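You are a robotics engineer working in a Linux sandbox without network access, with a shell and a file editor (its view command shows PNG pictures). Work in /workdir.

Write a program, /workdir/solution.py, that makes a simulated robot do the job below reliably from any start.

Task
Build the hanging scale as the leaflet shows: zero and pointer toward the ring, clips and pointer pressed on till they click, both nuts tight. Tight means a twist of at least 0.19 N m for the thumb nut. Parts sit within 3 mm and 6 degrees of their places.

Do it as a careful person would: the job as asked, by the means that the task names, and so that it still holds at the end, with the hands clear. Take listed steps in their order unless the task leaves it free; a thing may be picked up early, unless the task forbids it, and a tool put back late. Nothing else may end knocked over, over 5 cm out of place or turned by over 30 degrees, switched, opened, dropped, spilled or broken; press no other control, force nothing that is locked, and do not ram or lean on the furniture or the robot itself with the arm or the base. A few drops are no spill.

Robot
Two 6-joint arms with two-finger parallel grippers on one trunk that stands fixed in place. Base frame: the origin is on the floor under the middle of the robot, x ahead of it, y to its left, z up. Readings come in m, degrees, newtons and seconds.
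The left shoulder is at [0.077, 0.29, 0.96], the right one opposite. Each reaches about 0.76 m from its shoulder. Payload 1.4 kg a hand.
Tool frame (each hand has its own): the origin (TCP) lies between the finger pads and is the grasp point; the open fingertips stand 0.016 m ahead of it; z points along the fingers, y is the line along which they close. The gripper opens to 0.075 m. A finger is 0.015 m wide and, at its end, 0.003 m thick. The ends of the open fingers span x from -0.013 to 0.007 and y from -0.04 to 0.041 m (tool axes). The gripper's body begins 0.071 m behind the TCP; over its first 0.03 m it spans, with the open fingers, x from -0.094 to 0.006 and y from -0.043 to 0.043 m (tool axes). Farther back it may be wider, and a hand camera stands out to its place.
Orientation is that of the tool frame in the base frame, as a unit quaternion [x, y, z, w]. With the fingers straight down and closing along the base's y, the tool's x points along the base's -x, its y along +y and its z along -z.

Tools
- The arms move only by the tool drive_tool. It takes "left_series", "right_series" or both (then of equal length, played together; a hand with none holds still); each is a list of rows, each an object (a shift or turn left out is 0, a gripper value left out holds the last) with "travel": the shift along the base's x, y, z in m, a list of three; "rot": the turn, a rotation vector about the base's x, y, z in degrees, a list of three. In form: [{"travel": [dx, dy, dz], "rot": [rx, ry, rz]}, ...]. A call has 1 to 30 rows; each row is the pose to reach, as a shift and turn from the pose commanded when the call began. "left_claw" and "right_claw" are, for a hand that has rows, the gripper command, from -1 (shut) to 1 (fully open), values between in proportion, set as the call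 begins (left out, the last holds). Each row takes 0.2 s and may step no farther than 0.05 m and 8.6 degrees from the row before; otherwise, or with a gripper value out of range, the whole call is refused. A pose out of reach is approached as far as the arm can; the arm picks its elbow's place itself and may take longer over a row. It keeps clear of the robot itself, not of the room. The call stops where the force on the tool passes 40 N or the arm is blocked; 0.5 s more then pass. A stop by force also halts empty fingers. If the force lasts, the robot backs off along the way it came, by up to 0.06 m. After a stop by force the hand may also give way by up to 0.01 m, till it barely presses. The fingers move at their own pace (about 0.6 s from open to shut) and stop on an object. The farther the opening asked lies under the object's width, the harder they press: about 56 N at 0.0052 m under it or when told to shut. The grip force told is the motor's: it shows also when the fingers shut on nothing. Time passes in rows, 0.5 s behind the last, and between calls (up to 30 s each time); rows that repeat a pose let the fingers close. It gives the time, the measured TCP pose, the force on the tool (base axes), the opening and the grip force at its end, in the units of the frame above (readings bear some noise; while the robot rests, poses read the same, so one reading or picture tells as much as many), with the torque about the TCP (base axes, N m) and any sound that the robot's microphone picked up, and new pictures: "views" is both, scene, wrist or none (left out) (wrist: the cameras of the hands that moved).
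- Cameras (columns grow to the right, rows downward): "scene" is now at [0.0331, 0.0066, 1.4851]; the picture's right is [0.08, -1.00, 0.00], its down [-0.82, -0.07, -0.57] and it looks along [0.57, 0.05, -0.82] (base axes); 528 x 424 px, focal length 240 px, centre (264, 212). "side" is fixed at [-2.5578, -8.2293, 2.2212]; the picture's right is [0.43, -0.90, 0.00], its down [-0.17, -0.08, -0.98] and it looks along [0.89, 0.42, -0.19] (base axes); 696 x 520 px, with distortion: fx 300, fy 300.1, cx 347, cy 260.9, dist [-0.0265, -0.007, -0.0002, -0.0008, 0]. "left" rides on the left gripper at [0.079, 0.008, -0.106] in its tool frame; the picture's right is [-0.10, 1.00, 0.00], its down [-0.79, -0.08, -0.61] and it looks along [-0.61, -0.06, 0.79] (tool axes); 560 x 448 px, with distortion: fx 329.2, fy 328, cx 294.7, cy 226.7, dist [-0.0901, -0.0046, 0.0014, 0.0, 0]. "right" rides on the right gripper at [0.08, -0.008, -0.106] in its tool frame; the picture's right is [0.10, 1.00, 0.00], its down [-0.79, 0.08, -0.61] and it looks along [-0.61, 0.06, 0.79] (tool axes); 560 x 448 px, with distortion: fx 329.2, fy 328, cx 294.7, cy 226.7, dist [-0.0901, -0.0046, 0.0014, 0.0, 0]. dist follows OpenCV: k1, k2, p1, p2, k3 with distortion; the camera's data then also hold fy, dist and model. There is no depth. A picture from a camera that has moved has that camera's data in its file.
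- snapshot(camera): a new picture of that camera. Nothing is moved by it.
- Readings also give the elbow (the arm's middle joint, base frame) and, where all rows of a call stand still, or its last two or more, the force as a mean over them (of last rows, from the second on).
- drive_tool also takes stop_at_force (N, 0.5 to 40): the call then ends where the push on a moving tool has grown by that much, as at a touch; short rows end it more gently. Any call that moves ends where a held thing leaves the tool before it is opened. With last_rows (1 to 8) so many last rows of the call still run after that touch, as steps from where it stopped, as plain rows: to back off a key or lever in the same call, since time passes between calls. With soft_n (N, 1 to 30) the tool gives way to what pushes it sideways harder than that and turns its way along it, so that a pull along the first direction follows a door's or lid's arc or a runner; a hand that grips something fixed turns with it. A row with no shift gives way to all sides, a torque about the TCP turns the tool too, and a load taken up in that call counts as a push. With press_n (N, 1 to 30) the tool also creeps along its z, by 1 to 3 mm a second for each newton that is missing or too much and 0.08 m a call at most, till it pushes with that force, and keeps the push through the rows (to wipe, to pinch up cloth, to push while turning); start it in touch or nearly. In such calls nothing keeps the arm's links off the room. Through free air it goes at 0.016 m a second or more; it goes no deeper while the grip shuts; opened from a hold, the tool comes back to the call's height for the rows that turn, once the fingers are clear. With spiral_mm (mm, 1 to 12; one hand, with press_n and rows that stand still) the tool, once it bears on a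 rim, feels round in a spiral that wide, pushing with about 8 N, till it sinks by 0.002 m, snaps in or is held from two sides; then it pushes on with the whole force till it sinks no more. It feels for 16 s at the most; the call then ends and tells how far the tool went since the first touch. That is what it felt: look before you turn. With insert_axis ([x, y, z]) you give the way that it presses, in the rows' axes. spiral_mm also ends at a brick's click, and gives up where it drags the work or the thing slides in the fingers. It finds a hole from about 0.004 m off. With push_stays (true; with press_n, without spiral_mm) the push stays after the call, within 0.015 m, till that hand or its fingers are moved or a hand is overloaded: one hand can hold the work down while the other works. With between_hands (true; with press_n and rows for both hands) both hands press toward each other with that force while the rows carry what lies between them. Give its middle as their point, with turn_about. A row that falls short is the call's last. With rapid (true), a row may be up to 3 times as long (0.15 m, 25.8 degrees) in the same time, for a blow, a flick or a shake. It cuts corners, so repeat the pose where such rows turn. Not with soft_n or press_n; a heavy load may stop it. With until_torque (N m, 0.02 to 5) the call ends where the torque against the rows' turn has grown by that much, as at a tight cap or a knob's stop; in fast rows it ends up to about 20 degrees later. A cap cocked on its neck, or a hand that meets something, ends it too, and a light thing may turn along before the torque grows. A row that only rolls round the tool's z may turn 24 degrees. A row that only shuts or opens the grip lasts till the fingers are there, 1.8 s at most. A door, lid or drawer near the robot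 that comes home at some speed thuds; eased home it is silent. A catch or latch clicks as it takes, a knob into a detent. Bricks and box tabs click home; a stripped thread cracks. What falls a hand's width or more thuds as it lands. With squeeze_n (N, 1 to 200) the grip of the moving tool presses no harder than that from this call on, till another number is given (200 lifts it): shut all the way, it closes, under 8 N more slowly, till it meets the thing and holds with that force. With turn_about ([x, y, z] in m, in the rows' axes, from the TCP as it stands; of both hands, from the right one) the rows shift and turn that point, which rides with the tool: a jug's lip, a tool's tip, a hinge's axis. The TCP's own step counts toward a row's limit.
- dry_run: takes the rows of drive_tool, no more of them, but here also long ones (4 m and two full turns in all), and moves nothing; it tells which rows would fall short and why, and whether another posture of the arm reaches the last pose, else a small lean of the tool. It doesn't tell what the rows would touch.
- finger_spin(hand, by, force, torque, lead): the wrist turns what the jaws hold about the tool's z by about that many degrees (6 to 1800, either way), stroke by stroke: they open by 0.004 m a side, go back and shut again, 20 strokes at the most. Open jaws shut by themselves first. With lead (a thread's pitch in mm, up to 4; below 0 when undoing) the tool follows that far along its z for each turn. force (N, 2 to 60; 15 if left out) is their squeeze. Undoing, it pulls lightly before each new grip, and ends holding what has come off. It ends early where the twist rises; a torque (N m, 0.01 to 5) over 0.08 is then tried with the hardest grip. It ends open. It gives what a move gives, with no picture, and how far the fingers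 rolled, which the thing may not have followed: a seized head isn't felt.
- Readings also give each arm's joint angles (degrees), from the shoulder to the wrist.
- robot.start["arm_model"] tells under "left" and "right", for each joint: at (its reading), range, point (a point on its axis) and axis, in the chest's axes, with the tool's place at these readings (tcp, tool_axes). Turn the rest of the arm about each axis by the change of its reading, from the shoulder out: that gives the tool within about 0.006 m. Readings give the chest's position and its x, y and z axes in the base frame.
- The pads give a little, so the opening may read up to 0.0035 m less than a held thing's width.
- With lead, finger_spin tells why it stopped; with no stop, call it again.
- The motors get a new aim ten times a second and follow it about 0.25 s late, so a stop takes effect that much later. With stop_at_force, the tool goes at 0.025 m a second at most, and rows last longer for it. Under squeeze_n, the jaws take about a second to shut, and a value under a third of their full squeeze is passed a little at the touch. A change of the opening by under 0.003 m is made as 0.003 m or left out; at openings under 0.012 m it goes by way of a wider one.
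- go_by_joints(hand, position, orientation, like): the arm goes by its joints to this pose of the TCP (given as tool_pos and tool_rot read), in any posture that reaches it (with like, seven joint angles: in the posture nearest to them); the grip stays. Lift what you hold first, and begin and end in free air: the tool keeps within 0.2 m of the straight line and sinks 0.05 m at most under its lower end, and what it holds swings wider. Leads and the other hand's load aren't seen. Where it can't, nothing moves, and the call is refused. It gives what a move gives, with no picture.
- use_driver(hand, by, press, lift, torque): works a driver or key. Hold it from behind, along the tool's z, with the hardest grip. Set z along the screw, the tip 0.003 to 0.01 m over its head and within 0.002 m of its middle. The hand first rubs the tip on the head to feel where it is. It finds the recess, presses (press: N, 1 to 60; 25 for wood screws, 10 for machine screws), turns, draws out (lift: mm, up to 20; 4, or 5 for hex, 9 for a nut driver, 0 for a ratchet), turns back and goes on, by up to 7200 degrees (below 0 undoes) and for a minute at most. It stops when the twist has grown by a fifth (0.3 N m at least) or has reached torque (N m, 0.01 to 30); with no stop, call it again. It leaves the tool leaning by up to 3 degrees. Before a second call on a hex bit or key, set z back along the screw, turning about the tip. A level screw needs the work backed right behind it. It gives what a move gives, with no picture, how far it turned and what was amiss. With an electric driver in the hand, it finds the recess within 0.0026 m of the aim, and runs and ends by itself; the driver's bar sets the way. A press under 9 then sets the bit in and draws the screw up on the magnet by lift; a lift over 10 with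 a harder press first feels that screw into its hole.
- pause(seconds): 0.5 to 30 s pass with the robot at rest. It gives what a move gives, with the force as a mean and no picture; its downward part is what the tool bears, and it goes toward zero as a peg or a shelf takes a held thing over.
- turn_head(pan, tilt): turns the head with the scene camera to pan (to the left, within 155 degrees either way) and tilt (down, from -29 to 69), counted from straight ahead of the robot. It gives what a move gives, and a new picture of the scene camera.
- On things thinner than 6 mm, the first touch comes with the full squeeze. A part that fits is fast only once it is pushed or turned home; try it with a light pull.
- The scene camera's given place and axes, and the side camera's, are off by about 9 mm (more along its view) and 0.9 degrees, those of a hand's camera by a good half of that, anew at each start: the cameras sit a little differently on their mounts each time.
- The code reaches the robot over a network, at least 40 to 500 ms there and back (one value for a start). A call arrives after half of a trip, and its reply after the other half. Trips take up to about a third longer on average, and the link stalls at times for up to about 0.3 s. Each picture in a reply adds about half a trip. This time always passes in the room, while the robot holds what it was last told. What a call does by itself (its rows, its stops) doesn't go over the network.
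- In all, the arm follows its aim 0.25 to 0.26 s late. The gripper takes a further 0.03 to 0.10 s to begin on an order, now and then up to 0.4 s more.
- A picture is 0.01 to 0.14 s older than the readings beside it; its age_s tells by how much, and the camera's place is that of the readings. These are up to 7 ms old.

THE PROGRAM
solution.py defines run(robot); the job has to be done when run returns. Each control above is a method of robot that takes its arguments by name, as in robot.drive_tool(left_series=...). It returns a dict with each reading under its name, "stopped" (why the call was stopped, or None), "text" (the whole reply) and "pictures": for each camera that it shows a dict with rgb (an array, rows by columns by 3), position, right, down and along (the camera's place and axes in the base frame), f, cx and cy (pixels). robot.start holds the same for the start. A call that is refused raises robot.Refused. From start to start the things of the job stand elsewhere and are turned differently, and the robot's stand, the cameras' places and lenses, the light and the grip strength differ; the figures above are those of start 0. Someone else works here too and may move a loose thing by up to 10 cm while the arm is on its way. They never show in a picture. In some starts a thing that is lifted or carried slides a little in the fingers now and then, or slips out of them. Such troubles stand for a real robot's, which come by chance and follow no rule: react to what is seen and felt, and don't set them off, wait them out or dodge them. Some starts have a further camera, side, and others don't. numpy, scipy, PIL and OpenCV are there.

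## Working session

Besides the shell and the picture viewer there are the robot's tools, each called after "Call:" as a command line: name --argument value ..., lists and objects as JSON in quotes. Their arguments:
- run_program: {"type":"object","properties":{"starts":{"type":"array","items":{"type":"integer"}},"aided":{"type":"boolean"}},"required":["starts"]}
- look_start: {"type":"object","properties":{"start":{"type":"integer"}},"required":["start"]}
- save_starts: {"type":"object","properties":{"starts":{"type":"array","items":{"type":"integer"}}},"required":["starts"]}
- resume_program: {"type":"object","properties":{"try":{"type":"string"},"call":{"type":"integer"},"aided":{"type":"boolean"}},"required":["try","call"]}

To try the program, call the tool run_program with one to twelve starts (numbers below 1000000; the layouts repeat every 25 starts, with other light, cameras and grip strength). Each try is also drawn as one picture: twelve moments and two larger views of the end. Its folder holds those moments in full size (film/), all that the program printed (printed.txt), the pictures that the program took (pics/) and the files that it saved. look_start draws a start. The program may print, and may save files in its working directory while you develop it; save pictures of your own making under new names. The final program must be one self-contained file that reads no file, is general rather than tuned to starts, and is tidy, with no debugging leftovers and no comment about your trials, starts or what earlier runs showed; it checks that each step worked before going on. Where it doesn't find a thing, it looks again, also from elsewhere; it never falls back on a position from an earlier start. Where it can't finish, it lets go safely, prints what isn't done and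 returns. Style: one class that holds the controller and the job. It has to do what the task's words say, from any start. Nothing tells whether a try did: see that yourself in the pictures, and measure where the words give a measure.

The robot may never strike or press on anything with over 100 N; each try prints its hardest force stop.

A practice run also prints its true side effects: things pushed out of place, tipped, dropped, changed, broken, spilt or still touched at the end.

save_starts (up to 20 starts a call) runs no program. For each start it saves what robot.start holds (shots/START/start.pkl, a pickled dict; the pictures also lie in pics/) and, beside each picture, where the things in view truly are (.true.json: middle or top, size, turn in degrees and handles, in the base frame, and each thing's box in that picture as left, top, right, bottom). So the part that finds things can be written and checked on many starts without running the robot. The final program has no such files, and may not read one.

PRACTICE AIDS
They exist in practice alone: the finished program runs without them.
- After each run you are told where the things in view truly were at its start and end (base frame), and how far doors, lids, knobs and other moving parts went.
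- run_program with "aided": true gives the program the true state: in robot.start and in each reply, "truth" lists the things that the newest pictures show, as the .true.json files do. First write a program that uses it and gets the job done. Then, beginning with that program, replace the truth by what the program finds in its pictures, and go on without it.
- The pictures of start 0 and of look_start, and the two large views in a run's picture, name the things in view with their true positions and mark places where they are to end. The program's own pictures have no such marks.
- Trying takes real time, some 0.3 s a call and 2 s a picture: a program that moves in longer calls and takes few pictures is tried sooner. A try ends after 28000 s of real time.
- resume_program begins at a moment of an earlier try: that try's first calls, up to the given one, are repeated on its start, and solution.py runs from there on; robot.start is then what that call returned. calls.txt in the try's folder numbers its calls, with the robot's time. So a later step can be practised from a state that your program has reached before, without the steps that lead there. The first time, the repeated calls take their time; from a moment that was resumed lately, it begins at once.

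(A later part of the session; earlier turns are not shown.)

```bash
cd /workdir; cat t25.py; cat hs.py; tail -5 o1.txt o2.txt; cat src/dbg.py
```

```text
exec(open('/workdir/hs.py').read())
for d in sorted(glob.glob('runs/064*')+glob.glob('runs/063*'))[int(sys.argv[1])::2]:
    run=os.path.basename(d); n=0
    for m in shots(run):
        F=[(sh,i,T) for i,(k,T,sh) in enumerate(m['fits']) if k=='case']
        if not F or m['tag'] not in('insert','cap','gauge','tighten','straighten') or max(F[:2])[0]>.64 or not m['file']: continue
        s,v=state(m); s.case['T']=max(F[:2])[2]; n+=1
        f0=s.see(v,s.case,(1,.05,.05,.5)); G=[s.see(v,s.case,(3,.05,.05,3),8,s.case['T']@turn('z',a)) for a in(5,-5,10,-10)]
        g=max(G,key=lambda f:f['share']); y=true_yaw(m); e=lambda f: None if y is None else round((heading(f['T'])-y+180)%360-180)
        if g['share']>f0['share']+.05 or y is not None and abs(e(f0))>4: print(run[-3:],m['n'],m['tag'],[t['kind'] for t in s.things if t['held']],'%.2f %d'%(f0['share'],f0['count']),e(f0),'-> %.2f %d'%(g['share'],g['count']),e(g),flush=True)
    print(run[-3:],'n',n,file=sys.stderr)
# harness: state of a stored shot
exec(open('/workdir/ov.py').read().split("if __name__")[0])
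class Off(ScaleBuilder):
    def camera(s,v): return v['camera']
_S={}
def shots(run):
    if run not in _S:
        d=glob.glob(f'/workdir/runs/{run}*')[0]; S=pickle.load(open(d+'/shots.pkl','rb'))
        fs=[f for f in glob.glob(d+'/pics/*.png') if not os.path.basename(f).startswith('000')]; fs.sort(key=lambda f:int(os.path.basename(f).split('_')[0]))
        for i,m in enumerate(S): m['file']=fs[len(fs)-len(S)+i] if len(fs)>=len(S) else fs[i] if i<len(fs) else None
        _S[run]=S
    return _S[run]
def state(m):
    f=m['file']; j=json.load(open(f[:-4]+'.json')); j['rgb']=cv2.imread(f)[...,::-1]; v=make_view(j); v.update(m); v['fingers']=finger_solids(m['hand'],m['opening'])
    s=blank(Off); s.mount={v['hand']:v['mount']}; s.things=[]; s.bench=.74; C=[T for k,T,h,se in m['poses'] if k=='case'][0]
    for k,T,h,se in m['poses']:
        if h:
            F=[(sh,i,P) for i,(kk,P,sh) in enumerate(m['fits']) if kk==k]; T=max(F)[2] if F else T
        t=s.add(k,T); t['held']=h
        if se: t['seat']=inv(C)@T
    return s,v
def true_yaw(m):
    for t in m['truth'] or []:
        if t['name']=='scale case': return t['yaw']
    for t in m['truth'] or []:
        if t['name']=='scale dial' and abs(t['centre'][2]-.787)<.002: return t['yaw']

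import pickle, time, traceback, os
np.set_printoptions(precision=1, suppress=True, linewidth=220)
LOG = open('log.txt', 'w')
def log(*a): print(*a, file=LOG, flush=True)
NAMES={'scale case':'case','ring hanger':'hanger','hook bar':'hook bar','coil spring':'spring','brass pinion':'pinion','bearing bridge':'bridge','push clip':'clip','thumb nut':'nut','scale pointer':'pointer','scale dial':'dial','glazed cover':'cover'}
MID={'case':(0,0,33),'hanger':(0,40.5,8),'hook bar':(0,-11.5,8.5),'spring':(0,0,6.5),'pinion':(0,0,30),'bridge':(0,0,3),'clip':(0,0,6),'nut':(0,0,16.5),'pointer':(0,21,6),'dial':(0,0,5.5),'cover':(0,0,15)}
def true_pose(t): return frame(t['centre'])@turn('z',t['yaw'])@frame(-np.array(MID[NAMES[t['name']]])*MM)
def mmdeg(x): return x*np.r_[[1e3]*3,[1/DEG]*3]
def brief(T): return '%s h%.1f t%.1f'%(T[:3,3]*1e3,heading(T),np.degrees(np.arccos(np.clip(T[2,2],-1,1))))
class Counter:
    def __init__(c,robot,n): c.robot,c.n,c.start,c.last,c.Refused=robot,n,robot.start,None,robot.Refused
    def __getattr__(c,name):
        def f(**k):
            c.n+=1; c.last=getattr(c.robot,name)(**k); return c.last
        return f
class Dev(ScaleBuilder):
    tag=''; verbose=False; keep=True
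    def __init__(s,robot,resume=None):
        s.shots=[]; s.t0=time.process_time()
        if resume:
            d=min((pickle.load(open(r,'rb')) for r in resume),key=lambda d:sum(length(np.subtract(d['state']['now'][h+'_tool_pos'],robot.start[h+'_tool_pos'])) for h in HANDS)); s.__dict__.update(d['state']); s.robot=Counter(robot,d['n'])
            if 'v2' not in d['state']:
                s.bench+=.0011; s.case['T']=raised(s.case['T'],.0011)
                for t in s.things:
                    if t['seat'] is not None: t['seat']=raised(t['seat'],-.0011)
            s.v2=1; s.heard=''; s.kept=[]
            for t in s.things: t.setdefault('drawn',[]); t.setdefault('felt',False); t.setdefault('depth',0)
            s.grasps,s.seats,s.views={kind: make_grasps(kind) for kind in PINCHES},{},[]
        else: super().__init__(Counter(robot,0)); s.v2=1
    def checkpoint(s,name):
        if not s.keep: return
        st={k:v for k,v in s.__dict__.items() if k not in('robot','grasps','seats','views','shots','t0','verbose','keep','route','fetch')}
        st['now']={k:v for k,v in s.now.items() if k!='pictures'}; st['counts']={k:v.astype(np.float32) for k,v in st['counts'].items()}
        pickle.dump(dict(state=st,n=s.robot.n),open('ck_%d.pkl'%s.robot.n,'wb')); log('CHECKPOINT',name,s.robot.n,'t=%.0f'%s.now['clock'])
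    def look(s,hand):
        v=super().look(hand); v['n']=s.robot.n; tr=s.robot.last.get('truth')
        s.shots.append(dict(n=v['n'],hand=hand,opening=hand and s.opening(hand),truth=tr,tag=s.tag,camera=s.camera(v),mount=hand and s.mount[hand],reading=v.get('reading'),
                            poses=[(t['kind'],s.pose(t),t['hand'],t['seat'] is not None) for t in s.things],fits=[]))
        return v
    def see(s,view,thing,*a,**k):
        f=super().see(view,thing,*a,**k)
        if 'T' in thing:
            log('  see #%d'%view['n'],(view['hand'] or 'h')[0],thing['kind'],round(f['share'],2),f['count'],mmdeg(gap(s.pose(thing),f['T'])))
            if s.shots and s.shots[-1]['n']==view['n']: s.shots[-1]['fits'].append((thing['kind'],f['T'],f['share']))
        return f
    def call(s,name,**k):
        r=super().call(name,**k)
        if r['stopped']: log('  STOP',s.robot.n,name,r['stopped'])
        if s.verbose or name!='drive_tool' or any(x in k for x in('press_n','stop_at_force','until_torque')):
            h=k.get('hand') or ('left' if 'left_series' in k else 'right')
            log('  call',s.robot.n,name,{a:b for a,b in k.items() if 'series' not in a and a!='insert_axis'},h[0],s.tool(h)[:3,3]*1e3,'F',np.array(r[h+'_ft_force']),'w %.1f'%(1e3*s.opening(h)),r[h+'_finger_force'],s.extra(r))
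        elif s.extra(r): log('  note',s.robot.n,s.extra(r))
        return r
    def extra(s,r):
        keys=('stops so far','mean force','joints allow','clock','_tool_','_ft_force','_wrist_torque','_grip_width','_finger_force','_joint angles','_elbow','chest ','head pan')
        return ' | '.join(l for l in r['text'].split('\n') if l.strip() and not any(k in l.split(':')[0] for k in keys))[:400]
    def rel(s,kind,seat=None):
        tr=[t for t in (s.shots[-1]['truth'] or []) if t['name'] in NAMES]
        c=[true_pose(t) for t in tr if NAMES[t['name']]=='case']; p=[true_pose(t) for t in tr if NAMES[t['name']]==kind]
        if not c or not p: return 'n/a'
        seat=SEATS[kind][0] if seat is None else seat
        x=min((mmdeg(gap(seat,inv(c[0])@T)) for T in p),key=lambda x:length(x[:3]))
        if kind in TWO_WAYS: x[5]=(x[5]+90)%180-90
        x[5]*=kind not in ROUND; return np.r_[x[[0,1,2,5]],min([t for t in tr if NAMES[t['name']]==kind],key=lambda t:length((inv(c[0])@true_pose(t))[:3,3]-seat[:3,3]))['tilt']]
    def add(s,kind,T):
        if T is not None: log('add',kind,brief(T@frame(MIDDLE[kind])),'#%d'%s.robot.n)
        return super().add(kind,T)
    def face_case(s,v): r=super().face_case(v); log('votes',r)
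    def save(s): pickle.dump(s.shots,open('shots.pkl','wb'))
    def mem(s): import resource; return resource.getrusage(0).ru_maxrss//1024
say=print
def print(*a,**k): log(*a) if 'file' not in k else say(*a,**k)
def run(robot):
    s=Dev(robot,RESUME)
    try: experiment(s)
    except Exception as e: log(traceback.format_exc()); say('ERR',repr(e)[:200])
    say(len(s.shots),'views, clock',round(s.now['clock']),'calls',s.robot.n,'cpu',round(time.process_time()-s.t0),'MB',s.mem()); s.save()
def traced(name,show):
    def f(s,*a,**k):
        log('>',name,*show(s,*a,**k),'[call %d]'%s.robot.n); s.tag=name; t=time.process_time()
        r=getattr(ScaleBuilder,name)(s,*a,**k)
        if name=='route': log('<route %.1f'%r[0],r[1],r[2],'tilt %.0f'%slant(r[3]@s.grasps[a[0]['kind']]['tool'][r[2]],UP),'from',brief(r[3]),'to',None if r[4] is None else brief(r[4]),'cpu %.1f'%(time.process_time()-t))
        elif name=='work_spot': log('<spot',brief(r))
        elif name=='lower': log('<left %.1f'%(r*1e3),'Fz',s.now[a[0]+'_ft_force'][2])
        elif name=='grip': log('<w %.1f'%(1e3*s.opening(a[0])))
        elif name in('take','fit_part','insert'): log('<',name,r)
        return r
    setattr(Dev,name,f)
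for n in('seek','take','put','draw_near','route'): traced(n,lambda s,t,*a,**k:(t['kind'],))
for n in('work_spot','move_case','empty_hands','seek_case','draw_back'): traced(n,lambda s,*a,**k:())
def quiet(name,show):
    def f(s,*a,**k):
        r=getattr(ScaleBuilder,name)(s,*a,**k); log('  '+name,show(s,r,*a)); return r
    setattr(Dev,name,f)
quiet('lower',lambda s,r,h,*a:'left %.1f Fz %.1f'%(r*1e3,s.now[h+'_ft_force'][2]))
quiet('grip',lambda s,r,h,*a:'w %.1f'%(1e3*s.opening(h)))
for n in('fit_part','tighten'): traced(n,lambda s,*a,**k:a)
for n in('insert','straighten','gauge','cap'): traced(n,lambda s,t,*a,**k:(t['kind'],))
quiet('offset',lambda s,r,t,seat,*a:'#%d %s true %s'%(s.robot.n,mmdeg(r*1)@np.kron(np.eye(2),s.case['T'][:3,:3]),s.rel(t['kind'],seat)))
def _settle(s,hand,goal,*a,**k):
    n=s.robot.n; ScaleBuilder.settle(s,hand,goal,*a,**k)
    if s.tag=='insert' and s.loud: log('  settle',s.robot.n-n,mmdeg(gap(goal,s.tool(hand)))[:3]@s.case['T'][:3,:3])
Dev.settle=_settle; Dev.loud=False

def _release(s,thing,seat,*a):
    try: r=ScaleBuilder.release(s,thing,seat,*a)
    finally: log('RELEASE',thing['kind'],'#%d'%s.robot.n,'est',None if thing['seat'] is None else mmdeg(gap(seat,thing['seat']))[[0,1,5]],'true',s.rel(thing['kind'],seat))
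    return r
Dev.release=_release
def _persist(s,step,*a):
    try: ScaleBuilder.persist(s,step,*a)
    except Exception: log(traceback.format_exc()); raise
    s.checkpoint('%s %s'%(s.tag,a if len(a)!=1 else ''))
Dev.persist=_persist
def _survey(s): ScaleBuilder.survey(s); s.checkpoint('survey')
Dev.survey=_survey

def _bear(s,hand,path,point,force):
    ScaleBuilder.bear(s,hand,path,point,force); log('  bear',s.robot.n,force,'moved',mmdeg(gap(path[-1],s.tool(hand))),'F',np.array(s.now[hand+'_ft_force']),s.heard[-20:])
Dev.bear=_bear
def final(s):
    v=s.glance(middle('case',s.case['T']),0.33); s.park('left'); s.park('right')
    if v: log('FINAL',' | '.join('%s %s'%(k,s.rel(k,SEATS[k][i])) for k,i in ORDER))tail: option used in invalid context -- 5
```

```bash
cd /workdir; cat src/p6.py
```

```text
    # ------------------------------------------------------------ planning

    def room(self, kind, tools, H, spare):
        """The cost of the gripper's nearness to things, for tool poses (rows) of each grasp (columns); nan: not asked for."""
        cost, widths = np.full(tools.shape[:2], np.inf), self.grasps[kind]['width']
        tight, loose = cv2.dilate(H, disc(1)), cv2.dilate(H, disc(4))
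        for width in np.unique(widths):
            points, asked = gripper_points(max(width + spare, 13 * MM)), np.isfinite(tools[..., 0, 0]) & (widths == width)
            asked[asked] = clearance(tight, tools[asked], points) > 0
            margin = clearance(loose, tools[asked], points - np.outer(points[:, 2] < -0.03, (0, 0, -0.006)))
            cost[asked] = 1.5 * (margin < 0)
        return cost

    def handling(self, kind, poses, H):
        """The cost of taking or leaving a part in these poses, by pose, hand and grasp."""
        tools = poses[:, None] @ self.grasps[kind]['tool']
        cost = np.stack([np.maximum(self.strain(hand, tools), self.strain(hand, raised(tools, 0.02))) for hand in HANDS], 1)
        cost += (np.maximum(slant(tools, GAZE) - 55, 0)[:, None] / 20) ** 2 + self.grasps[kind]['cost'] / 2
        tools[np.isinf(cost).all(1) | (tools[..., 2, 2] > -0.5)] = np.nan
        cost += (np.abs(poses[:, None, None, 1, 3]) - 0.45).clip(0) / 0.1
        cost += 4 * ~self.top[square(np.nan_to_num(tools[:, None, :, :2, 3]))] * (kind != 'case')
        return cost + self.room(kind, tools, H, SPARE)[:, None]

    def seat_room(self, kind, seat):
        """The cost, apart from the arms, of each grasp for fitting a part; by its alike poses in the case."""
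        place, before = frame((0.5, 0, 0)), ORDER[:[k for k, _ in ORDER].index(kind) + (kind in ('spring', 'clip', 'nut'))]
        H = height_map([(SHAPES['case'], place)] + [(SHAPES[k], place @ SEATS[k][i]) for k, i in before if (k, i) != (kind, seat)], 0)
        poses = alike(kind, SEATS[kind][seat])
        tools = poses[:, None] @ self.grasps[kind]['tool']
        tilt = slant(tools, UP)
        glancing = np.maximum(slant(tools, GAZE) - (62 if kind == 'cover' else 37), 0)
        if kind == 'nut':
            glancing += np.maximum(slant(tools, GAZE) - 14, 0) / 2
        cost = (glancing / 8) ** 2 + (tilt / (15 if kind in CLICKING else 25)) ** 2 + self.grasps[kind]['cost'] / 2
        tools[tilt > 40] = np.nan
        return poses, cost + self.room(kind, place @ tools, H, 6 * MM)

    def seating(self, kind, seat, cases):
        """The cost of fitting a part, by the case's pose, the part's alike pose, hand and grasp."""
        if (kind, seat) not in self.seats:
            self.seats[kind, seat] = self.seat_room(kind, seat)
        poses, fixed = self.seats[kind, seat]
        i, g = np.nonzero(np.isfinite(fixed))
        tools, cost = cases[:, None] @ (poses[i] @ self.grasps[kind]['tool'][g]), np.full((len(cases), len(poses), 2, fixed.shape[1]), np.inf, np.float32)
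        for k, hand in enumerate(HANDS):
            cost[:, i, k, g] = fixed[i, g] + 3.5 * self.strain(hand, raised(tools, 0.025))
        return cost

    def spinning(self, index, cases):
        """The cost of turning a nut on its stud, by the case's pose, hand, length of stroke and first pose."""
        strain = np.stack([self.strain(hand, cases[:, None] @ SEATS['nut'][index] @ SPINS) for hand in HANDS], 1)
        brink = 2.0 * np.isinf(strain)
        return np.stack([np.mean([np.roll(strain, -k, 2) for k in range(n + 1)], 0) + 16 / n - 1
                         + np.roll(brink, 1, 2) + np.roll(brink, -n - 1, 2) for n in STROKES], 2)

    def resting(self, thing):
        """A thing's pose, raised if it was seen sunk in what it lies on. A round part is laid exactly on that."""
        kind, T = thing['kind'], thing['T']
        if kind not in ROUND:
            points = carry(T, FLESH[kind][FLESH[kind][:, 2] < MM]) if kind == 'bridge' else carry(T, POINTS[kind])
            sunk = np.median(self.ground()[cells(points[:, :2])] - points[:, 2]) * (kind == 'bridge')
            return raised(T, max(0, self.bench - points[:, 2].min(), sunk * (sunk < 10 * MM)))
        T = tilted(kind, T, min(ROUND[kind], key=lambda rest: abs(rest - np.arccos(T[2, 2].clip(-1, 1)) / DEG)))
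        sunk = np.median(self.ground()[cells(footprint(kind, T))]) - carry(T, POINTS[kind])[:, 2].min()
        return raised(T, sunk) if -7 * MM < sunk < 12 * MM else thing['T']

    def inward(self):
        """For each square of the chart, how far it lies from the bench's edge."""
        return cv2.distanceTransform(np.uint8(self.top), cv2.DIST_L2, 3) * 4 * CELL

    def reaches(self, xy):
        return np.array([length(xy - self.root[hand][:2]) for hand in HANDS])

    def facing(self, hand, point):
        """The turn from straight ahead to where a point lies for an arm."""
        return turn('z', np.degrees(np.arctan2(*(point - self.root[hand])[1::-1])))

    def free_places(self, kind, rest, H):
        """Poses in which a part can be put down on the bench with room around it: some for each hand, some for both."""
        wide, inward = kind in HANDLES, self.inward()
        bare = np.uint8((self.bare | wide & (inward < 0.02)) & (H[cells(CHART)] < self.bench + MM))
        room = cv2.distanceTransform(bare, cv2.DIST_L2, 3) * 4 * CELL
        grid = CHART[::2, ::4][(inward[::2, ::4] > (0.055 if wide else 0.045)) & (self.reaches(CHART[::2, ::4]).min(0) < 0.58)]
        i, j = square(grid[:, None] + footprint(kind, rest))
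        free = (room[i, j].min(1) > 0.014) & (self.top[i, j].mean(1) > 0.72 if wide else inward[i, j].min(1) > 0.02)
        merit, picked = np.minimum(room[i, j].min(1), 0.05) - 0.3 * (np.abs(grid[:, 1]) - 0.45).clip(0), np.zeros((0, 2))
        for most, reach in zip((4, 9, 14), (self.reaches(grid).max(0), *self.reaches(grid))):
            for xy in grid[free][np.argsort((0.3 * np.abs(reach - 0.39) - merit)[free])]:
                if len(picked) < most and (length(picked - xy) > 0.055).all():
                    picked = np.vstack([picked, xy])
        return frame(np.c_[picked, np.full(len(picked), self.bench)]) @ rest

    def stopovers(self, kind, H):
        """Poses on the bench where a part can change hands or grasps: each as its alike poses, and their handling costs."""
        H, stops = cv2.dilate(np.maximum(H, height_map([(SITE, self.site)] + self.kept, 0)), disc(2)), []
        for rest in rests(kind, 30):
            poses = np.array([alike(kind, T) for T in self.free_places(kind, rest, H)])
            if len(poses):
                cost = self.handling(kind, poses.reshape(-1, 4, 4), H)
                stops += zip(poses, np.float32(cost).reshape(*poses.shape[:2], *cost.shape[1:]))
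        return stops

    def route(self, thing, final, direct=True, without=()):
        """The first move of the best way to the final costs (by hand and grasp): its cost, hand, grasp, and the part's
        pose before and after; the last is None if the move is the final one."""
        kind, H = thing['kind'], self.terrain([thing, *without])
        poses = alike(kind, self.resting(thing))
        first, via, straight = self.handling(kind, poses, H) + thing['misses'], final + np.inf, final + (0 if direct else np.inf)
        if kind != 'case' and (first + straight).min() > first.min() + final.min() + STOPOVER:
            stops = self.stopovers(kind, H)
            through = np.array([cost.min(0) for _, cost in stops]).reshape(-1, *final.shape)
            for _ in range(3 if kind in ROUND else 2):
                rest = (through + np.minimum(final, via)).min((1, 2)) + STOPOVER
                via = (through + rest[:, None, None]).min(0, initial=np.inf)
        total = first + np.minimum(straight, via)
        i, hand, grasp = np.unravel_index(total.argmin(), total.shape)
        goal = None
        if via[hand, grasp] < straight[hand, grasp]:
            goals, costs = stops[(through[:, hand, grasp] + rest).argmin()]
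            goal = goals[costs[:, hand, grasp].argmin()]
        return total.min(), HANDS[hand], grasp, poses[i], goal

    def in_the_way(self, thing, spots):
        """Whether a loose part lies too near to the scale, for each of some poses of the case."""
        x, y = np.abs((inv(spots) @ np.pad(footprint(thing['kind'], thing['T']), ((0, 0), (0, 2)), constant_values=1).T)[:, :2]).swapaxes(0, 1)
        return ((np.hypot(x, y) < 0.108) | (x < 0.03) & (y < 0.152) | (y < 0.032) & (x < 0.138)).any(1)

    def work_spot(self, steps):
        """The pose of the case on the bench that suits these steps best."""
        loose = self.loose()
        H = self.terrain(loose + [self.case])
        grid = CHART[::2, ::4][self.inward()[::2, ::4] > 0.06]
        grid = grid[(self.reaches(grid).min(0) < 0.52) & (self.reaches(grid).max(0) < 0.7)]
        grid = grid[self.level() | (length(grid - self.case['T'][:2, 3]) > 0.19)]
        spots = (frame(np.c_[grid, np.full(len(grid), self.bench)])[:, None] @ turn('z', np.arange(0, 360, 15))).reshape(-1, 4, 4)
        shape = np.vstack([POINTS['case']] + [carry(SEATS[kind][0], POINTS[kind]) for kind in ('hook bar', 'hanger')])
        spots = spots[clearance(cv2.dilate(H, disc(7)), spots, shape[length(shape[:, :2]) > 0.084] + 0.5 * MM * UP) > 0]
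        cost = (0.085 - self.inward()[square(spots[:, :2, 3])]).clip(0) / 0.012
        cost += CLEARING * sum(self.in_the_way(thing, spots) for thing in loose)
        for kind, seat in steps:
            takes = [self.handling(kind, alike(kind, self.resting(t)), H).min(0) for t in loose if t['kind'] == kind]
            take = takes[seat % len(takes)]
            take = np.minimum(take - min(take.min(), 99), STOPOVER + 2)
            for n in range(0, len(spots), 100):
                some = spots[n:n + 100]
                cost[n:n + 100] += np.minimum((self.seating(kind, seat, some) + take).min((1, 2, 3)), 99)
                if kind == 'nut':
                    stud = (some @ SEATS[kind][seat])[:, :2, 3]
                    overhang = cv2.distanceTransform(np.uint8(~self.top), cv2.DIST_L2, 3)[square(stud)] * 4 * CELL
                    cost[n:n + 100] += np.minimum(self.spinning(seat, some).min((1, 2, 3)), 30) + overhang / 0.02
        best = np.argsort(cost)[:400]
        cost = cost[best] + (self.handling('case', self.resting(self.case)[None], H) + self.handling('case', spots[best], H)).min((1, 2))
        for (kind, seat), push in product(steps, turn('z', [0, 90, 180, 270])[:, :3, 0] * 0.01):  # the case may get pushed a little
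            if kind == 'nut':
                cost += 2 * np.isinf(self.spinning(seat, frame(push) @ spots[best]).min((1, 2, 3)))
        if not np.isfinite(cost.min(initial=np.inf)):
            raise RuntimeError('there is no place to work at')
        return spots[best[cost.argmin()]]

    def nips(self, thing, most):
        """Ways to close the fingers round a small part however it lies: cost, hand, tool pose and opening.

        One fingertip may be higher than the other by at most that share of the part's height."""
        kind, T, H, ground = thing['kind'], self.resting(thing), self.terrain([thing]), self.ground()
        centre, tall, tight, loose = middle(kind, T), np.ptp(carry(T, POINTS[kind])[:, 2]), cv2.dilate(H, disc(1)), cv2.dilate(H, disc(4))
        for hand, short in product(HANDS, (0, 0.15, 0.3, 0.45) if kind == 'nut' else (0, 0.15)):
            tools = self.facing(hand, centre) @ PRODS
            line = unit(tools[:, :3, 1] * (1, 1, 0))
            span, along = line @ (carry(T, POINTS[kind]) - centre).T, np.abs(line @ T[:3, 2])
            tools[:, :3, 3] = centre + line * (span.max(1) + span.min(1))[:, None] / 2 - tools[:, :3, :3] @ (TIP + (short * tall - 3 * MM) * UP)
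            openings = np.ptp(span, axis=1) + SPARE
            aslant = np.abs(tools[:, 2, 1]) * (openings - 7 * MM) / tall
            cost = 3 * np.maximum(self.strain(hand, tools), self.strain(hand, raised(tools, 0.025))) + (slant(tools, UP) / 45) ** 2
            cost += np.where(aslant < most, 12 * aslant ** 2, np.inf) + 30 * short ** 2 + 12 * along * (1 - along)
            for k in np.argsort(cost)[:min(np.isfinite(cost).sum(), 150)]:
                points = gripper_points(openings[k], 6)
                tool = raised(tools[k:k + 1], max(MM - clearance(ground, tools[k:k + 1], points[points[:, 2] > 0])[0], 0))
                if clearance(tight, tool, points)[0] > 0:
                    yield cost[k] + 1.5 * (clearance(loose, tool, points)[0] < 0), hand, tool[0], openings[k]

    def landing(self, thing, hand, tool, opening):
        """A pose, at the same slant as this one, in which the tool can set a nipped part down in easy reach; or None."""
        kind, T = thing['kind'], self.resting(thing)
        H = cv2.dilate(np.maximum(self.terrain([thing]), height_map([(SITE, self.site)] + self.kept, 0)), disc(6))
        rest = frame(-np.r_[middle(kind, T)[:2], carry(T, POINTS[kind])[:, 2].min()]) @ T
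        places = self.free_places(kind, rest, H) @ inv(rest)
        tools = (places[:, None] @ turn('z', np.arange(0, 360, 15)) @ rest @ inv(T) @ tool).reshape(-1, 4, 4)
        cost = self.strain(hand, tools) + 20 * np.abs(self.reaches(tools[:, :2, 3]).min(0) - 0.4)
        cost[clearance(H, tools, gripper_points(opening)) < 0] = np.inf
        return tools[cost.argmin()] if np.isfinite(cost).any() else None

    def rakes(self, thing):
        """Ways to pull a small part in under fingers that slant over it, as drags() gives them. One that rolls follows half the way."""
        kind, T, H, points = thing['kind'], self.resting(thing), cv2.dilate(self.terrain([thing]), disc(1)), gripper_points(0, 2)
        own, top = height_map([(SHAPES[kind], T)], self.bench), carry(T, POINTS[kind])
        top, centre = top[top[:, 2] > top[:, 2].max() - 2.5 * MM], middle(kind, T)
        for hand, beyond in product(HANDS, (12 * MM, 8 * MM, 4 * MM)):
            tools = self.facing(hand, centre) @ PRODS
            tools = tools[(slant(tools, UP) > 45) & (np.abs(tools[:, 2, :2]).min(1) < 0.25)]
            ways = unit(tools[:, :3, 2] * (1, 1, 0))
            far = top.mean(0) + ways * ((ways @ (top - top.mean(0)).T).max(1, keepdims=True) + beyond)
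            tools[:, :3, 3] = far - tools[:, :3, :3] @ (TIP - (3 * MM, 0, 0))
            tools = raised(tools, -clearance(own, tools, points))
            cost = 3 * self.strain(hand, tools) + 10 * np.abs(tools[:, 2, :2]).min(1) - beyond / (2 * MM) + 8
            for k in np.nonzero(np.isfinite(cost))[0]:
                rolls = length(np.cross(T[:3, 2] * (1, 1, 0), ways[k])) > 0.7
                for way in (2 * beyond + 6 * MM,) if rolls else (0.02, 0.035, 0.05):
                    path, after = frame(np.outer(np.linspace(0, -way, 8), ways[k])) @ tools[k], frame(-ways[k] * way / (1 + rolls)) @ T
                    if clearance(H, path, points).min() > 0 and (H[cells(footprint(kind, after))] < own.max() - 0.01).all():
                        yield hand, path[0], path[-1], after, cost[k]

    def drags(self, thing):
        """Ways to draw a part along under a fingertip: hand, the tool's first and last pose, the part's pose after, cost.

        A bridge that leans on something is drawn off it."""
        kind, T = thing['kind'], self.resting(thing)
        H, slope, leaning = cv2.dilate(self.terrain([thing]), disc(3)), unit(T[:3, 2] * (1, 1, 0) + 1e-9), kind == 'bridge' and T[2, 2] < 0.95
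        if leaning:
            T = frame((*middle(kind, T)[:2], carry(T, POINTS[kind])[:, 2].min())) @ turn('z', heading(T))
        own = height_map([(SHAPES[kind][:1 if kind == 'spring' else None], T)], self.bench)
        wide, points = cv2.dilate(H, disc(5)), gripper_points(0)
        wide += np.where(wide > self.bench + MM, 8 * MM, 2 * MM)
        tips, body, margin = points[points[:, 2] > 0.011], points[points[:, 2] < -0.053], 0.03 if kind in ROUND else 0.05

        def risk(tools):
            return np.where(clearance(H, tools, points) > 0, 4.0 * (clearance(wide, tools, body) < 0), np.inf)

        def crowded(pose):
            return (H[cells(footprint(kind, pose))] > carry(T, POINTS[kind])[:, 2].min() + 3 * MM).mean()

        handles = carry(T, EYES if kind == 'spring' else np.unique([p[:3] for p in PINCHES[kind] + HANDLES.get(kind, [])], axis=0) * MM)
        handles[:, 2] = np.maximum(cv2.dilate(own, disc(3)), self.ground() + 1.5 * MM)[cells(handles[:, :2])]
        for hand in HANDS:
            for handle in handles[length(handles - self.root[hand]) < 0.8]:
                tools, way = self.facing(hand, handle) @ PRODS, heading(self.facing(hand, handle))
                lows = tips @ np.swapaxes(tools[:, :3, :3], 1, 2)
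                low = lows[..., 2] < lows[..., 2].min(1, keepdims=True) + MM
                tools[:, :3, 3] = handle - (lows * low[..., None]).sum(1) / low.sum(1)[:, None]
                cost = self.strain(hand, tools) + (slant(tools, UP) / 45) ** 2 + 5 * sum(length(p - handle) < 0.025 for p in thing['drawn'])
                tools, cost = tools[np.isfinite(cost)], cost[np.isfinite(cost)]
                near = np.where(clearance(own, tools, points) > -1.5 * MM, risk(tools), np.inf)
                order = np.argsort(cost + near)[:min(np.isfinite(near).sum(), 12)]
                tools, cost, near = tools[order], cost[order], near[order]
                for angle in np.radians(way + 180 + np.arange(-90, 91, 22.5)) if len(tools) else ():
                    step, after, at, worst = 0.015 * np.array([np.cos(angle), np.sin(angle), 0]), T, handle, near
                    if leaning and step @ slope > 0.013:
                        yield hand, tools[0], frame(step) @ tools[0], frame(step) @ T, cost[0] + near[0]
                    for n in () if leaning else range(1, 11):
                        after, at, ends = trailed(kind, after, at, step), at + step, frame(n * step) @ tools
                        worst = np.where(np.isfinite(self.strain(hand, ends)), np.maximum(worst, risk(ends)), np.inf)
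                        if np.isinf(worst).all() or crowded(after) > crowded(T) * (n < 3) or not self.on_bench(middle(kind, after), margin):
                            break
                        if n % 2 == 0 and not crowded(after):
                            k = (cost + worst).argmin()
                            yield hand, tools[k], ends[k], after, cost[k] + worst[k] + 0.1 * n

    def remoteness(self, H):
        """For each square of the chart, how far a part has to be drawn from there, round obstacles, to be in easy reach."""
        steps = np.where(cv2.dilate(H[cells(CHART)], disc(6)) > self.bench + 3 * MM, 4, 1) * 4 * CELL
        far = np.where(self.reaches(CHART).min(0) < 0.56, 0, 9.0)
        for _ in range(80):
            far = np.minimum(far, np.minimum(cv2.erode(far, disc(1)) + steps, cv2.erode(far, np.ones((3, 3))) + 1.4 * steps))
        return far
```

```bash
cd /workdir; cat src/p5.py; cat exp/full.py exp/rest.py
```

```text
    # ------------------------------------------------------------ searching the bench

    def on_bench(self, point, margin):
        inward = cv2.pointPolygonTest(self.edge, (float(point[0]), float(point[1])), True)
        return inward > margin and not self.tall[cells(point[:2])]

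    def chart(self, view):
        """Notes what a view shows of the bench: its top, its edge, the leaflet on it, and what has been in sight."""
        p = carry(inv(self.camera(view)), np.c_[CHART.reshape(-1, 2), np.full(CHART[..., 0].size, self.bench)])
        shown = inside(view, p) & (length(p) < (0.65 if view['hand'] else 2))
        if self.scenery(view):
            shown[shown] = ~np.isin(cast(self.scenery(view), unit(p[shown]))[2], [MATERIALS.index('hand'), MATERIALS.index('blue')])
        shown, uv = cv2.erode(shown.reshape(CHART.shape[:2]).astype(np.uint8), disc(1)), project(view, p).reshape(CHART.shape)
        for material, count in self.counts.items():
            count += shown * sample(coloured(view, material).astype(np.float32), uv)
        self.unseen &= ~((shown > 0) & (length(p) < 0.5).reshape(shown.shape))
        green, brown, pale = self.counts.values()
        top = cv2.morphologyEx(np.uint8(green > 0.5 + 2 * (brown + pale)), cv2.MORPH_OPEN, disc(2))
        if top.any():
            self.edge = cv2.convexHull(np.float32(CHART[top > 0]))
            self.top = cv2.fillConvexPoly(0 * top, cv2.convexHull(cv2.findNonZero(top)), 1) > 0
        tall, white = 0 * top, cv2.morphologyEx(np.uint8(self.top & (pale > 0.5 + green)), cv2.MORPH_CLOSE, disc(2))
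        for patch in cv2.findContours(cv2.morphologyEx(white, cv2.MORPH_OPEN, disc(4)), cv2.RETR_EXTERNAL, cv2.CHAIN_APPROX_SIMPLE)[0]:
            if cv2.contourArea(cv2.convexHull(patch)) * (4 * CELL) ** 2 > 0.03:
                cv2.fillConvexPoly(tall, cv2.convexHull(patch), 1)
        self.tall = cv2.resize(tall, MAP_SIZE[::-1], interpolation=cv2.INTER_NEAREST) > 0

    def signs(self, view, material, without):
        """+1 where a view shows a material, -1 where it doesn't, 0 where the fingers or known things of that colour are."""
        mask = coloured(view, material)
        signs, scene = np.where(mask, 1, -1).astype(np.float32), self.scenery(view, without)
        if scene:
            pixels = sparse_pixels(view)
            _, _, met, body = cast(scene, rays_at(view, pixels))
            like = [MATERIALS.index(m) for m in ([*GREYS, 'glass'] if material in GREYS else [material]) + ['hand']]
            known = (np.isin(met, like) & (body >= 0)).reshape(pixels.shape[:2]).astype(np.uint8)
            signs[cv2.resize(cv2.dilate(known, disc(1)), mask.shape[::-1], interpolation=cv2.INTER_NEAREST) > 0] = 0
        return signs

    def inland(self, view):
        """For each pixel, how far from the bench's edge it looks; 0 beyond that, where the floor may pass for a dull part."""
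        C, pixels = self.camera(view), sparse_pixels(view)
        rays = rays_at(view, pixels) @ C[:3, :3].T
        points = C[:3, 3] + rays * (self.bench - C[2, 3]) / np.minimum(rays[:, 2:], -0.01)
        return cv2.resize(self.inward()[square(points)].reshape(pixels.shape[:2]), view['rgb'].shape[1::-1])

    def spot(self, view, kind, ground, without=()):
        """Likely parts of a kind in a view, best first: a score and possible poses. ground: the heights they may lie on."""
        material = MATERIALS[SHAPES[kind][0]['material']]
        signs, depth = self.signs(view, material, without), self.inland(view) if material in DULL else 1
        signs *= depth > 0
        blobs = cv2.morphologyEx(np.uint8((signs > 0) & (depth > 0.012)), cv2.MORPH_OPEN, disc(1))
        _, _, boxes, centres = cv2.connectedComponentsWithStats(blobs)
        C, poses, found = self.camera(view), rests(kind, 15 if kind in ROUND else 90 if kind == 'dial' else 7.5), []
        to_camera, feet = inv(C), FLESH[kind] if kind == 'bridge' else (POINTS[kind] + MIDDLE[kind]) / 2

        def laid(i, pixel, floor):
            ray = C[:3, :3] @ rays_at(view, pixel)[0]
            point = C[:3, 3] + ray * (floor + middle(kind, poses[i])[2] - C[2, 3]) / min(ray[2], -0.05)
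            return frame((*point[:2], floor)) @ poses[i]

        def support(i, pixel, floor):
            for _ in range(2):
                floor = np.percentile(ground[cells(carry(laid(i, pixel, floor), feet)[:, :2])], 95 if kind == 'bridge' else 70)
            return floor

        for (x, y, w, h, area), centre in zip(boxes[1:], centres[1:]):
            if area < 30:
                continue
            hollow = kind == 'cover'  # a ring's match overshoots while its distance is wrong, so it gets shorter steps
            centre = np.array([x + w / 2, y + h / 2]) if hollow else centre
            floor = support(0, centre, self.bench)
            place = middle(kind, laid(0, centre, floor))
            if view['hand'] and length(place - C[:3, 3]) > 0.6 or not self.on_bench(place, -0.012) or self.reaches(place[:2]).min() > 0.88:
                continue
            if not 0.4 < area / max((stencil(view, kind, to_camera @ laid(0, centre, floor))[0] > 0).sum(), 1) < 4:
                continue
            tried, size = [(0, centre, i) for i in range(len(poses))], max(w, h)
            for part, keep in [(5, 24), (8, 12), (8, 12), (12, 8), (20, 4)] if hollow else [(3, 12 if size > 100 else 6), (8, 4), (20, 4)]:
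                matches = [match(view, signs, kind, to_camera @ laid(i, pixel, floor), size // part + 4) for _, pixel, i in tried]
                tried = [(score, at + 0.45 * hollow * (pixel - at), i) for (score, at), (_, pixel, i) in zip(matches, tried)]
                tried.sort(key=lambda t: -t[0])
                tried = [t for n, t in enumerate(tried) if n < keep or kind in ROUND and t[2] < 2]
            if tried[0][0] > 0.4:
                near = [t for t in tried if t[0] > tried[0][0] - 0.2] if kind in ROUND else tried[:1]
                found.append((tried[0][0], [laid(i, pixel, support(i, pixel, floor)) for _, pixel, i in near]))
        return sorted(found, key=lambda f: -f[0])

    def ground(self, without=()):
        """The heights of what loose parts may lie on."""
        return self.terrain(self.loose() + [self.case] * (self.site is None) + list(without), 0)

    def confirm(self, view, thing, poses, ground):
        """The best fit of a part that lies about in one of these poses, flat on the bench or on something else."""
        kind, fits = thing['kind'], []
        for T in poses:
            heights = ground[cells(carry(T, MIDDLE[kind] + 1.3 * (POINTS[kind] - MIDDLE[kind]))[:, :2])]
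            even = np.ptp(heights) < MM or kind == 'board'
            fits.append(self.see(view, thing, (4, 2, 1.5, 5) if even else (5, 5, 12, 8), 6, T))
            if not even and kind not in ROUND and fits[-1]['share'] < 0.8:
                fits.append(self.see(view, thing, (6, 3, 4, 8), 12, propped(kind, T, ground)))
        found = max(fits, key=lambda found: found['count'] * (2 - 1 / max(found['share'], 0.1)) + 5 * (found['T'][2, 2] > 0.9))
        return found if found['headed'] or kind not in HEADINGS else dict(found, share=0)

    def detect(self, kind, view, expected):
        """Adds the missing parts of a kind that a view shows clearly. Gives the places that are worth a closer look."""
        ground, hints = self.ground(), []
        for score, poses in self.spot(view, kind, ground):
            place = middle(kind, poses[0])
            near = length(place - self.camera(view)[:3, 3]) < close_range(kind) + (0.06 if kind in ROUND else 0.1)
            if score > 0.5 and near and len(self.all(kind)) < KIT[kind] and not self.known(kind, place, 0.014):
                found = self.confirm(view, dict(kind=kind), poses, ground)
                if found['share'] > 0.5 and score + found['share'] > (1.2 if length(place - expected) < 0.04 else 1.4):
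                    self.add(kind, found['T'])
            hints.append((score, place))
        return hints

    def known(self, kind, point, radius):
        return any(length(point - middle(kind, self.pose(t))) < radius for t in self.all(kind))

    def glance(self, point, distance):
        """A view of a point on the bench by the nearer hand, from a new side; None if it is out of sight."""
        hand = min(HANDS, key=lambda hand: length(point - self.root[hand]))
        before = [view for view in self.views if length(view.get('target', 9) - point) < 0.05]
        view = self.look_at(hand, point, distance, before, 5)
        self.unseen &= length(CHART - point[:2]) > 0.04
        if view:
            self.views.append(dict(view, target=point))
            self.chart(self.views[-1])
            return self.views[-1]

    def blind_spot(self):
        """The middle of the largest patch of the bench in reach that hasn't been in sight, and how large it is (0 to 1)."""
        reach = np.min([length(CHART - self.root[hand][:2]) for hand in HANDS], 0) < 0.77
        blind = self.unseen & self.top & reach & ~self.tall[cells(CHART)]
        amount = cv2.GaussianBlur(np.float32(blind), (0, 0), 11) * cv2.erode(np.uint8(blind), disc(1))
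        return np.r_[CHART.reshape(-1, 2)[amount.argmax()], self.bench], amount.max()

    def find(self, kind, expected=np.zeros(3)):
        """Looks about till all parts of a kind are known: first where something like them showed, then where nothing has."""
        views, hints, tried, rounds = list(self.views), [], [], 0
        while len(self.all(kind)) < KIT[kind]:
            hints = [(score, p) for score, p in hints if not self.known(kind, p, 0.03)
                     and sum(length(p - q) < 0.03 for q in tried) < 1 + (score > 0.7) + rounds]
            (score, hint), (point, amount) = max(hints, key=lambda h: h[0], default=(0, None)), self.blind_spot()
            if score > 0.8 or not views and hints and (score > 0.55 or amount < 0.1):
                views.append(self.glance(hint, close_range(kind)))
                tried.append(hint)
            elif not views and amount > 0.01:
                views.append(self.glance(point, 0.27))
            elif not views and rounds < 2:
                rounds, self.unseen[:] = rounds + 1, True
                if self.site is not None:
                    self.seek_case()
            elif not views:
                raise RuntimeError(f'no {kind} found')
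            view = views.pop() if views else None
            hints += self.detect(kind, view, expected) if view else []

    def find_case(self):
        """Finds the case in its cradle roughly, with the head's camera or else with a hand's."""
        ground = np.full(MAP_SIZE, self.bench + CRADLE)
        for pan, tilt, y in ((0, 50, None), (0, 42, None), (0, 0, 0.1), (0, 0, -0.1), (25, 48, None), (-25, 48, None), (0, 0, 0.3)):
            if y is None:
                self.call('turn_head', pan=pan, tilt=tilt)
                view = self.look(None)
                self.chart(view)
            else:
                view = self.glance(np.array([0.58, y, self.bench]), 0.38)
            found = self.spot(view, 'case', ground) if view else []
            if found and found[0][0] > 0.6:
                self.add('case', found[0][1][0])
                self.add('cradle', None)['seat'] = frame(-CRADLE * UP)
                return
        raise RuntimeError('no case found')

    def measure_arm(self, hand, count):
        """Looks at the case from several postures of an arm and calibrates by them."""
        views = []
        for distance in (0.3, 0.22, 0.34, 0.25) * 3:
            view = self.look_at(hand, carry(self.case['T'], (0, 0, 0.03)), distance, views, 4)
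            if view is None:
                continue
            views.append(view)
            found = self.see(view, self.case, (8, 8, 2, 2), 25)
            for spin in (0, 7, -7, 0) if sum(s['hand'] == hand for s in self.sightings) < 2 else ():
                again = self.see(view, self.case, (25, 25, 6, 8), 60, found['T'] @ turn('z', spin))
                found = max(found, again, key=lambda found: found['share'])
            if found['share'] > 0.55 and found['count'] > 200:
                self.note_case(view, found)
                self.calibrate()
                count -= 1
            if count == 0:
                break
        return views

    def face_case(self, views):
        """Tells the ring's side of the case from the hook's by its two pins, which stand at unlike distances."""
        votes = np.zeros(2)
        for view in views:
            seen = self.see(view, self.case, (3, 3, 1, 1), 6)['seen']
            for k, T in enumerate(seen @ turn('z', [0, 180])):
                rest = [(SHAPES['case'][:4] + SHAPES['case'][6:], T)] + self.scenery(view, [self.case])
                votes[k] += fit(view, SHAPES['case'][4:6], T, doubt(T, 0.3, 0.3, 0.1, 0.1), rest, (2,), spacing=1.0)['count']
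        if votes[1] > votes[0]:
            self.marks[-1]['place'][2] += np.pi
            for sighting in self.sightings:
                sighting['seen'] = sighting['seen'] @ turn('z', 180)
            self.calibrate()
        return votes

    def place_board(self):
        """Lays the board flat on the bench, with its outer pin under the pinion if that stands there: its ends seldom both show."""
        board, foot = self.all('board')[0], self.all('pinion')[0]['T'][:3, 3]
        poses = frame((*board['T'][:2, 3], self.bench)) @ turn('z', heading(board['T']) + np.array([0, 180]))
        board['T'] = min(poses, key=lambda T: length(carry(T, PEG) - foot))
        miss = carry(inv(board['T']), foot) - PEG
        if abs(miss[0]) < 0.06 and abs(miss[1]) < 0.015:
            board['T'] = board['T'] @ frame(miss * (1, 0, 0))

    def note_bare(self):
        """Notes where nothing but the job's things is on the bench."""
        ours = cv2.dilate(np.uint8(self.terrain()[cells(CHART)] > self.bench + MM), disc(4))
        self.bare = cv2.morphologyEx(ours | (self.counts['bench'] > 0.5) | ~self.top, cv2.MORPH_CLOSE, disc(2)) > 0

    def survey(self):
        """Measures the cameras and the arms, and finds every part."""
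        for hand in HANDS:
            for lift in (0, 0.03, -0.03, 0.06):
                self.park(hand, lift)
                if self.find_fingers(self.look(hand)):
                    break
            else:
                raise RuntimeError(f'the {hand} fingers were not made out')
        self.find_case()
        self.mark_case(CRADLE)
        for hand in HANDS:
            self.views += self.measure_arm(hand, 7)
        if min(sum(s['hand'] == hand for s in self.sightings) for hand in HANDS) < 3:
            raise RuntimeError('the case was not made out')
        self.face_case(self.views)
        self.home = self.case['T']
        self.all('cradle')[0].update(T=raised(self.home, -CRADLE), seat=None)
        for view in self.views:
            self.chart(view)
        while self.blind_spot()[1] > 0.45:
            self.glance(self.blind_spot()[0], 0.36)
        for kind in KIT:
            self.find(kind)
            if kind == 'pinion':
                self.place_board()
        self.views = []
        self.note_bare()
def experiment(s): s.build(); final(s)
def experiment(s):
    if s.site is None: s.persist(s.move_case,ORDER)
    for k,i in ORDER[:STOP]:
        t=s.fitted(k,i)
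        if not t or k=='nut' and t['seat'][2,3]>.059: s.persist(s.do_step,k,i)
    if STOP==13: final(s)
STOP=13
```

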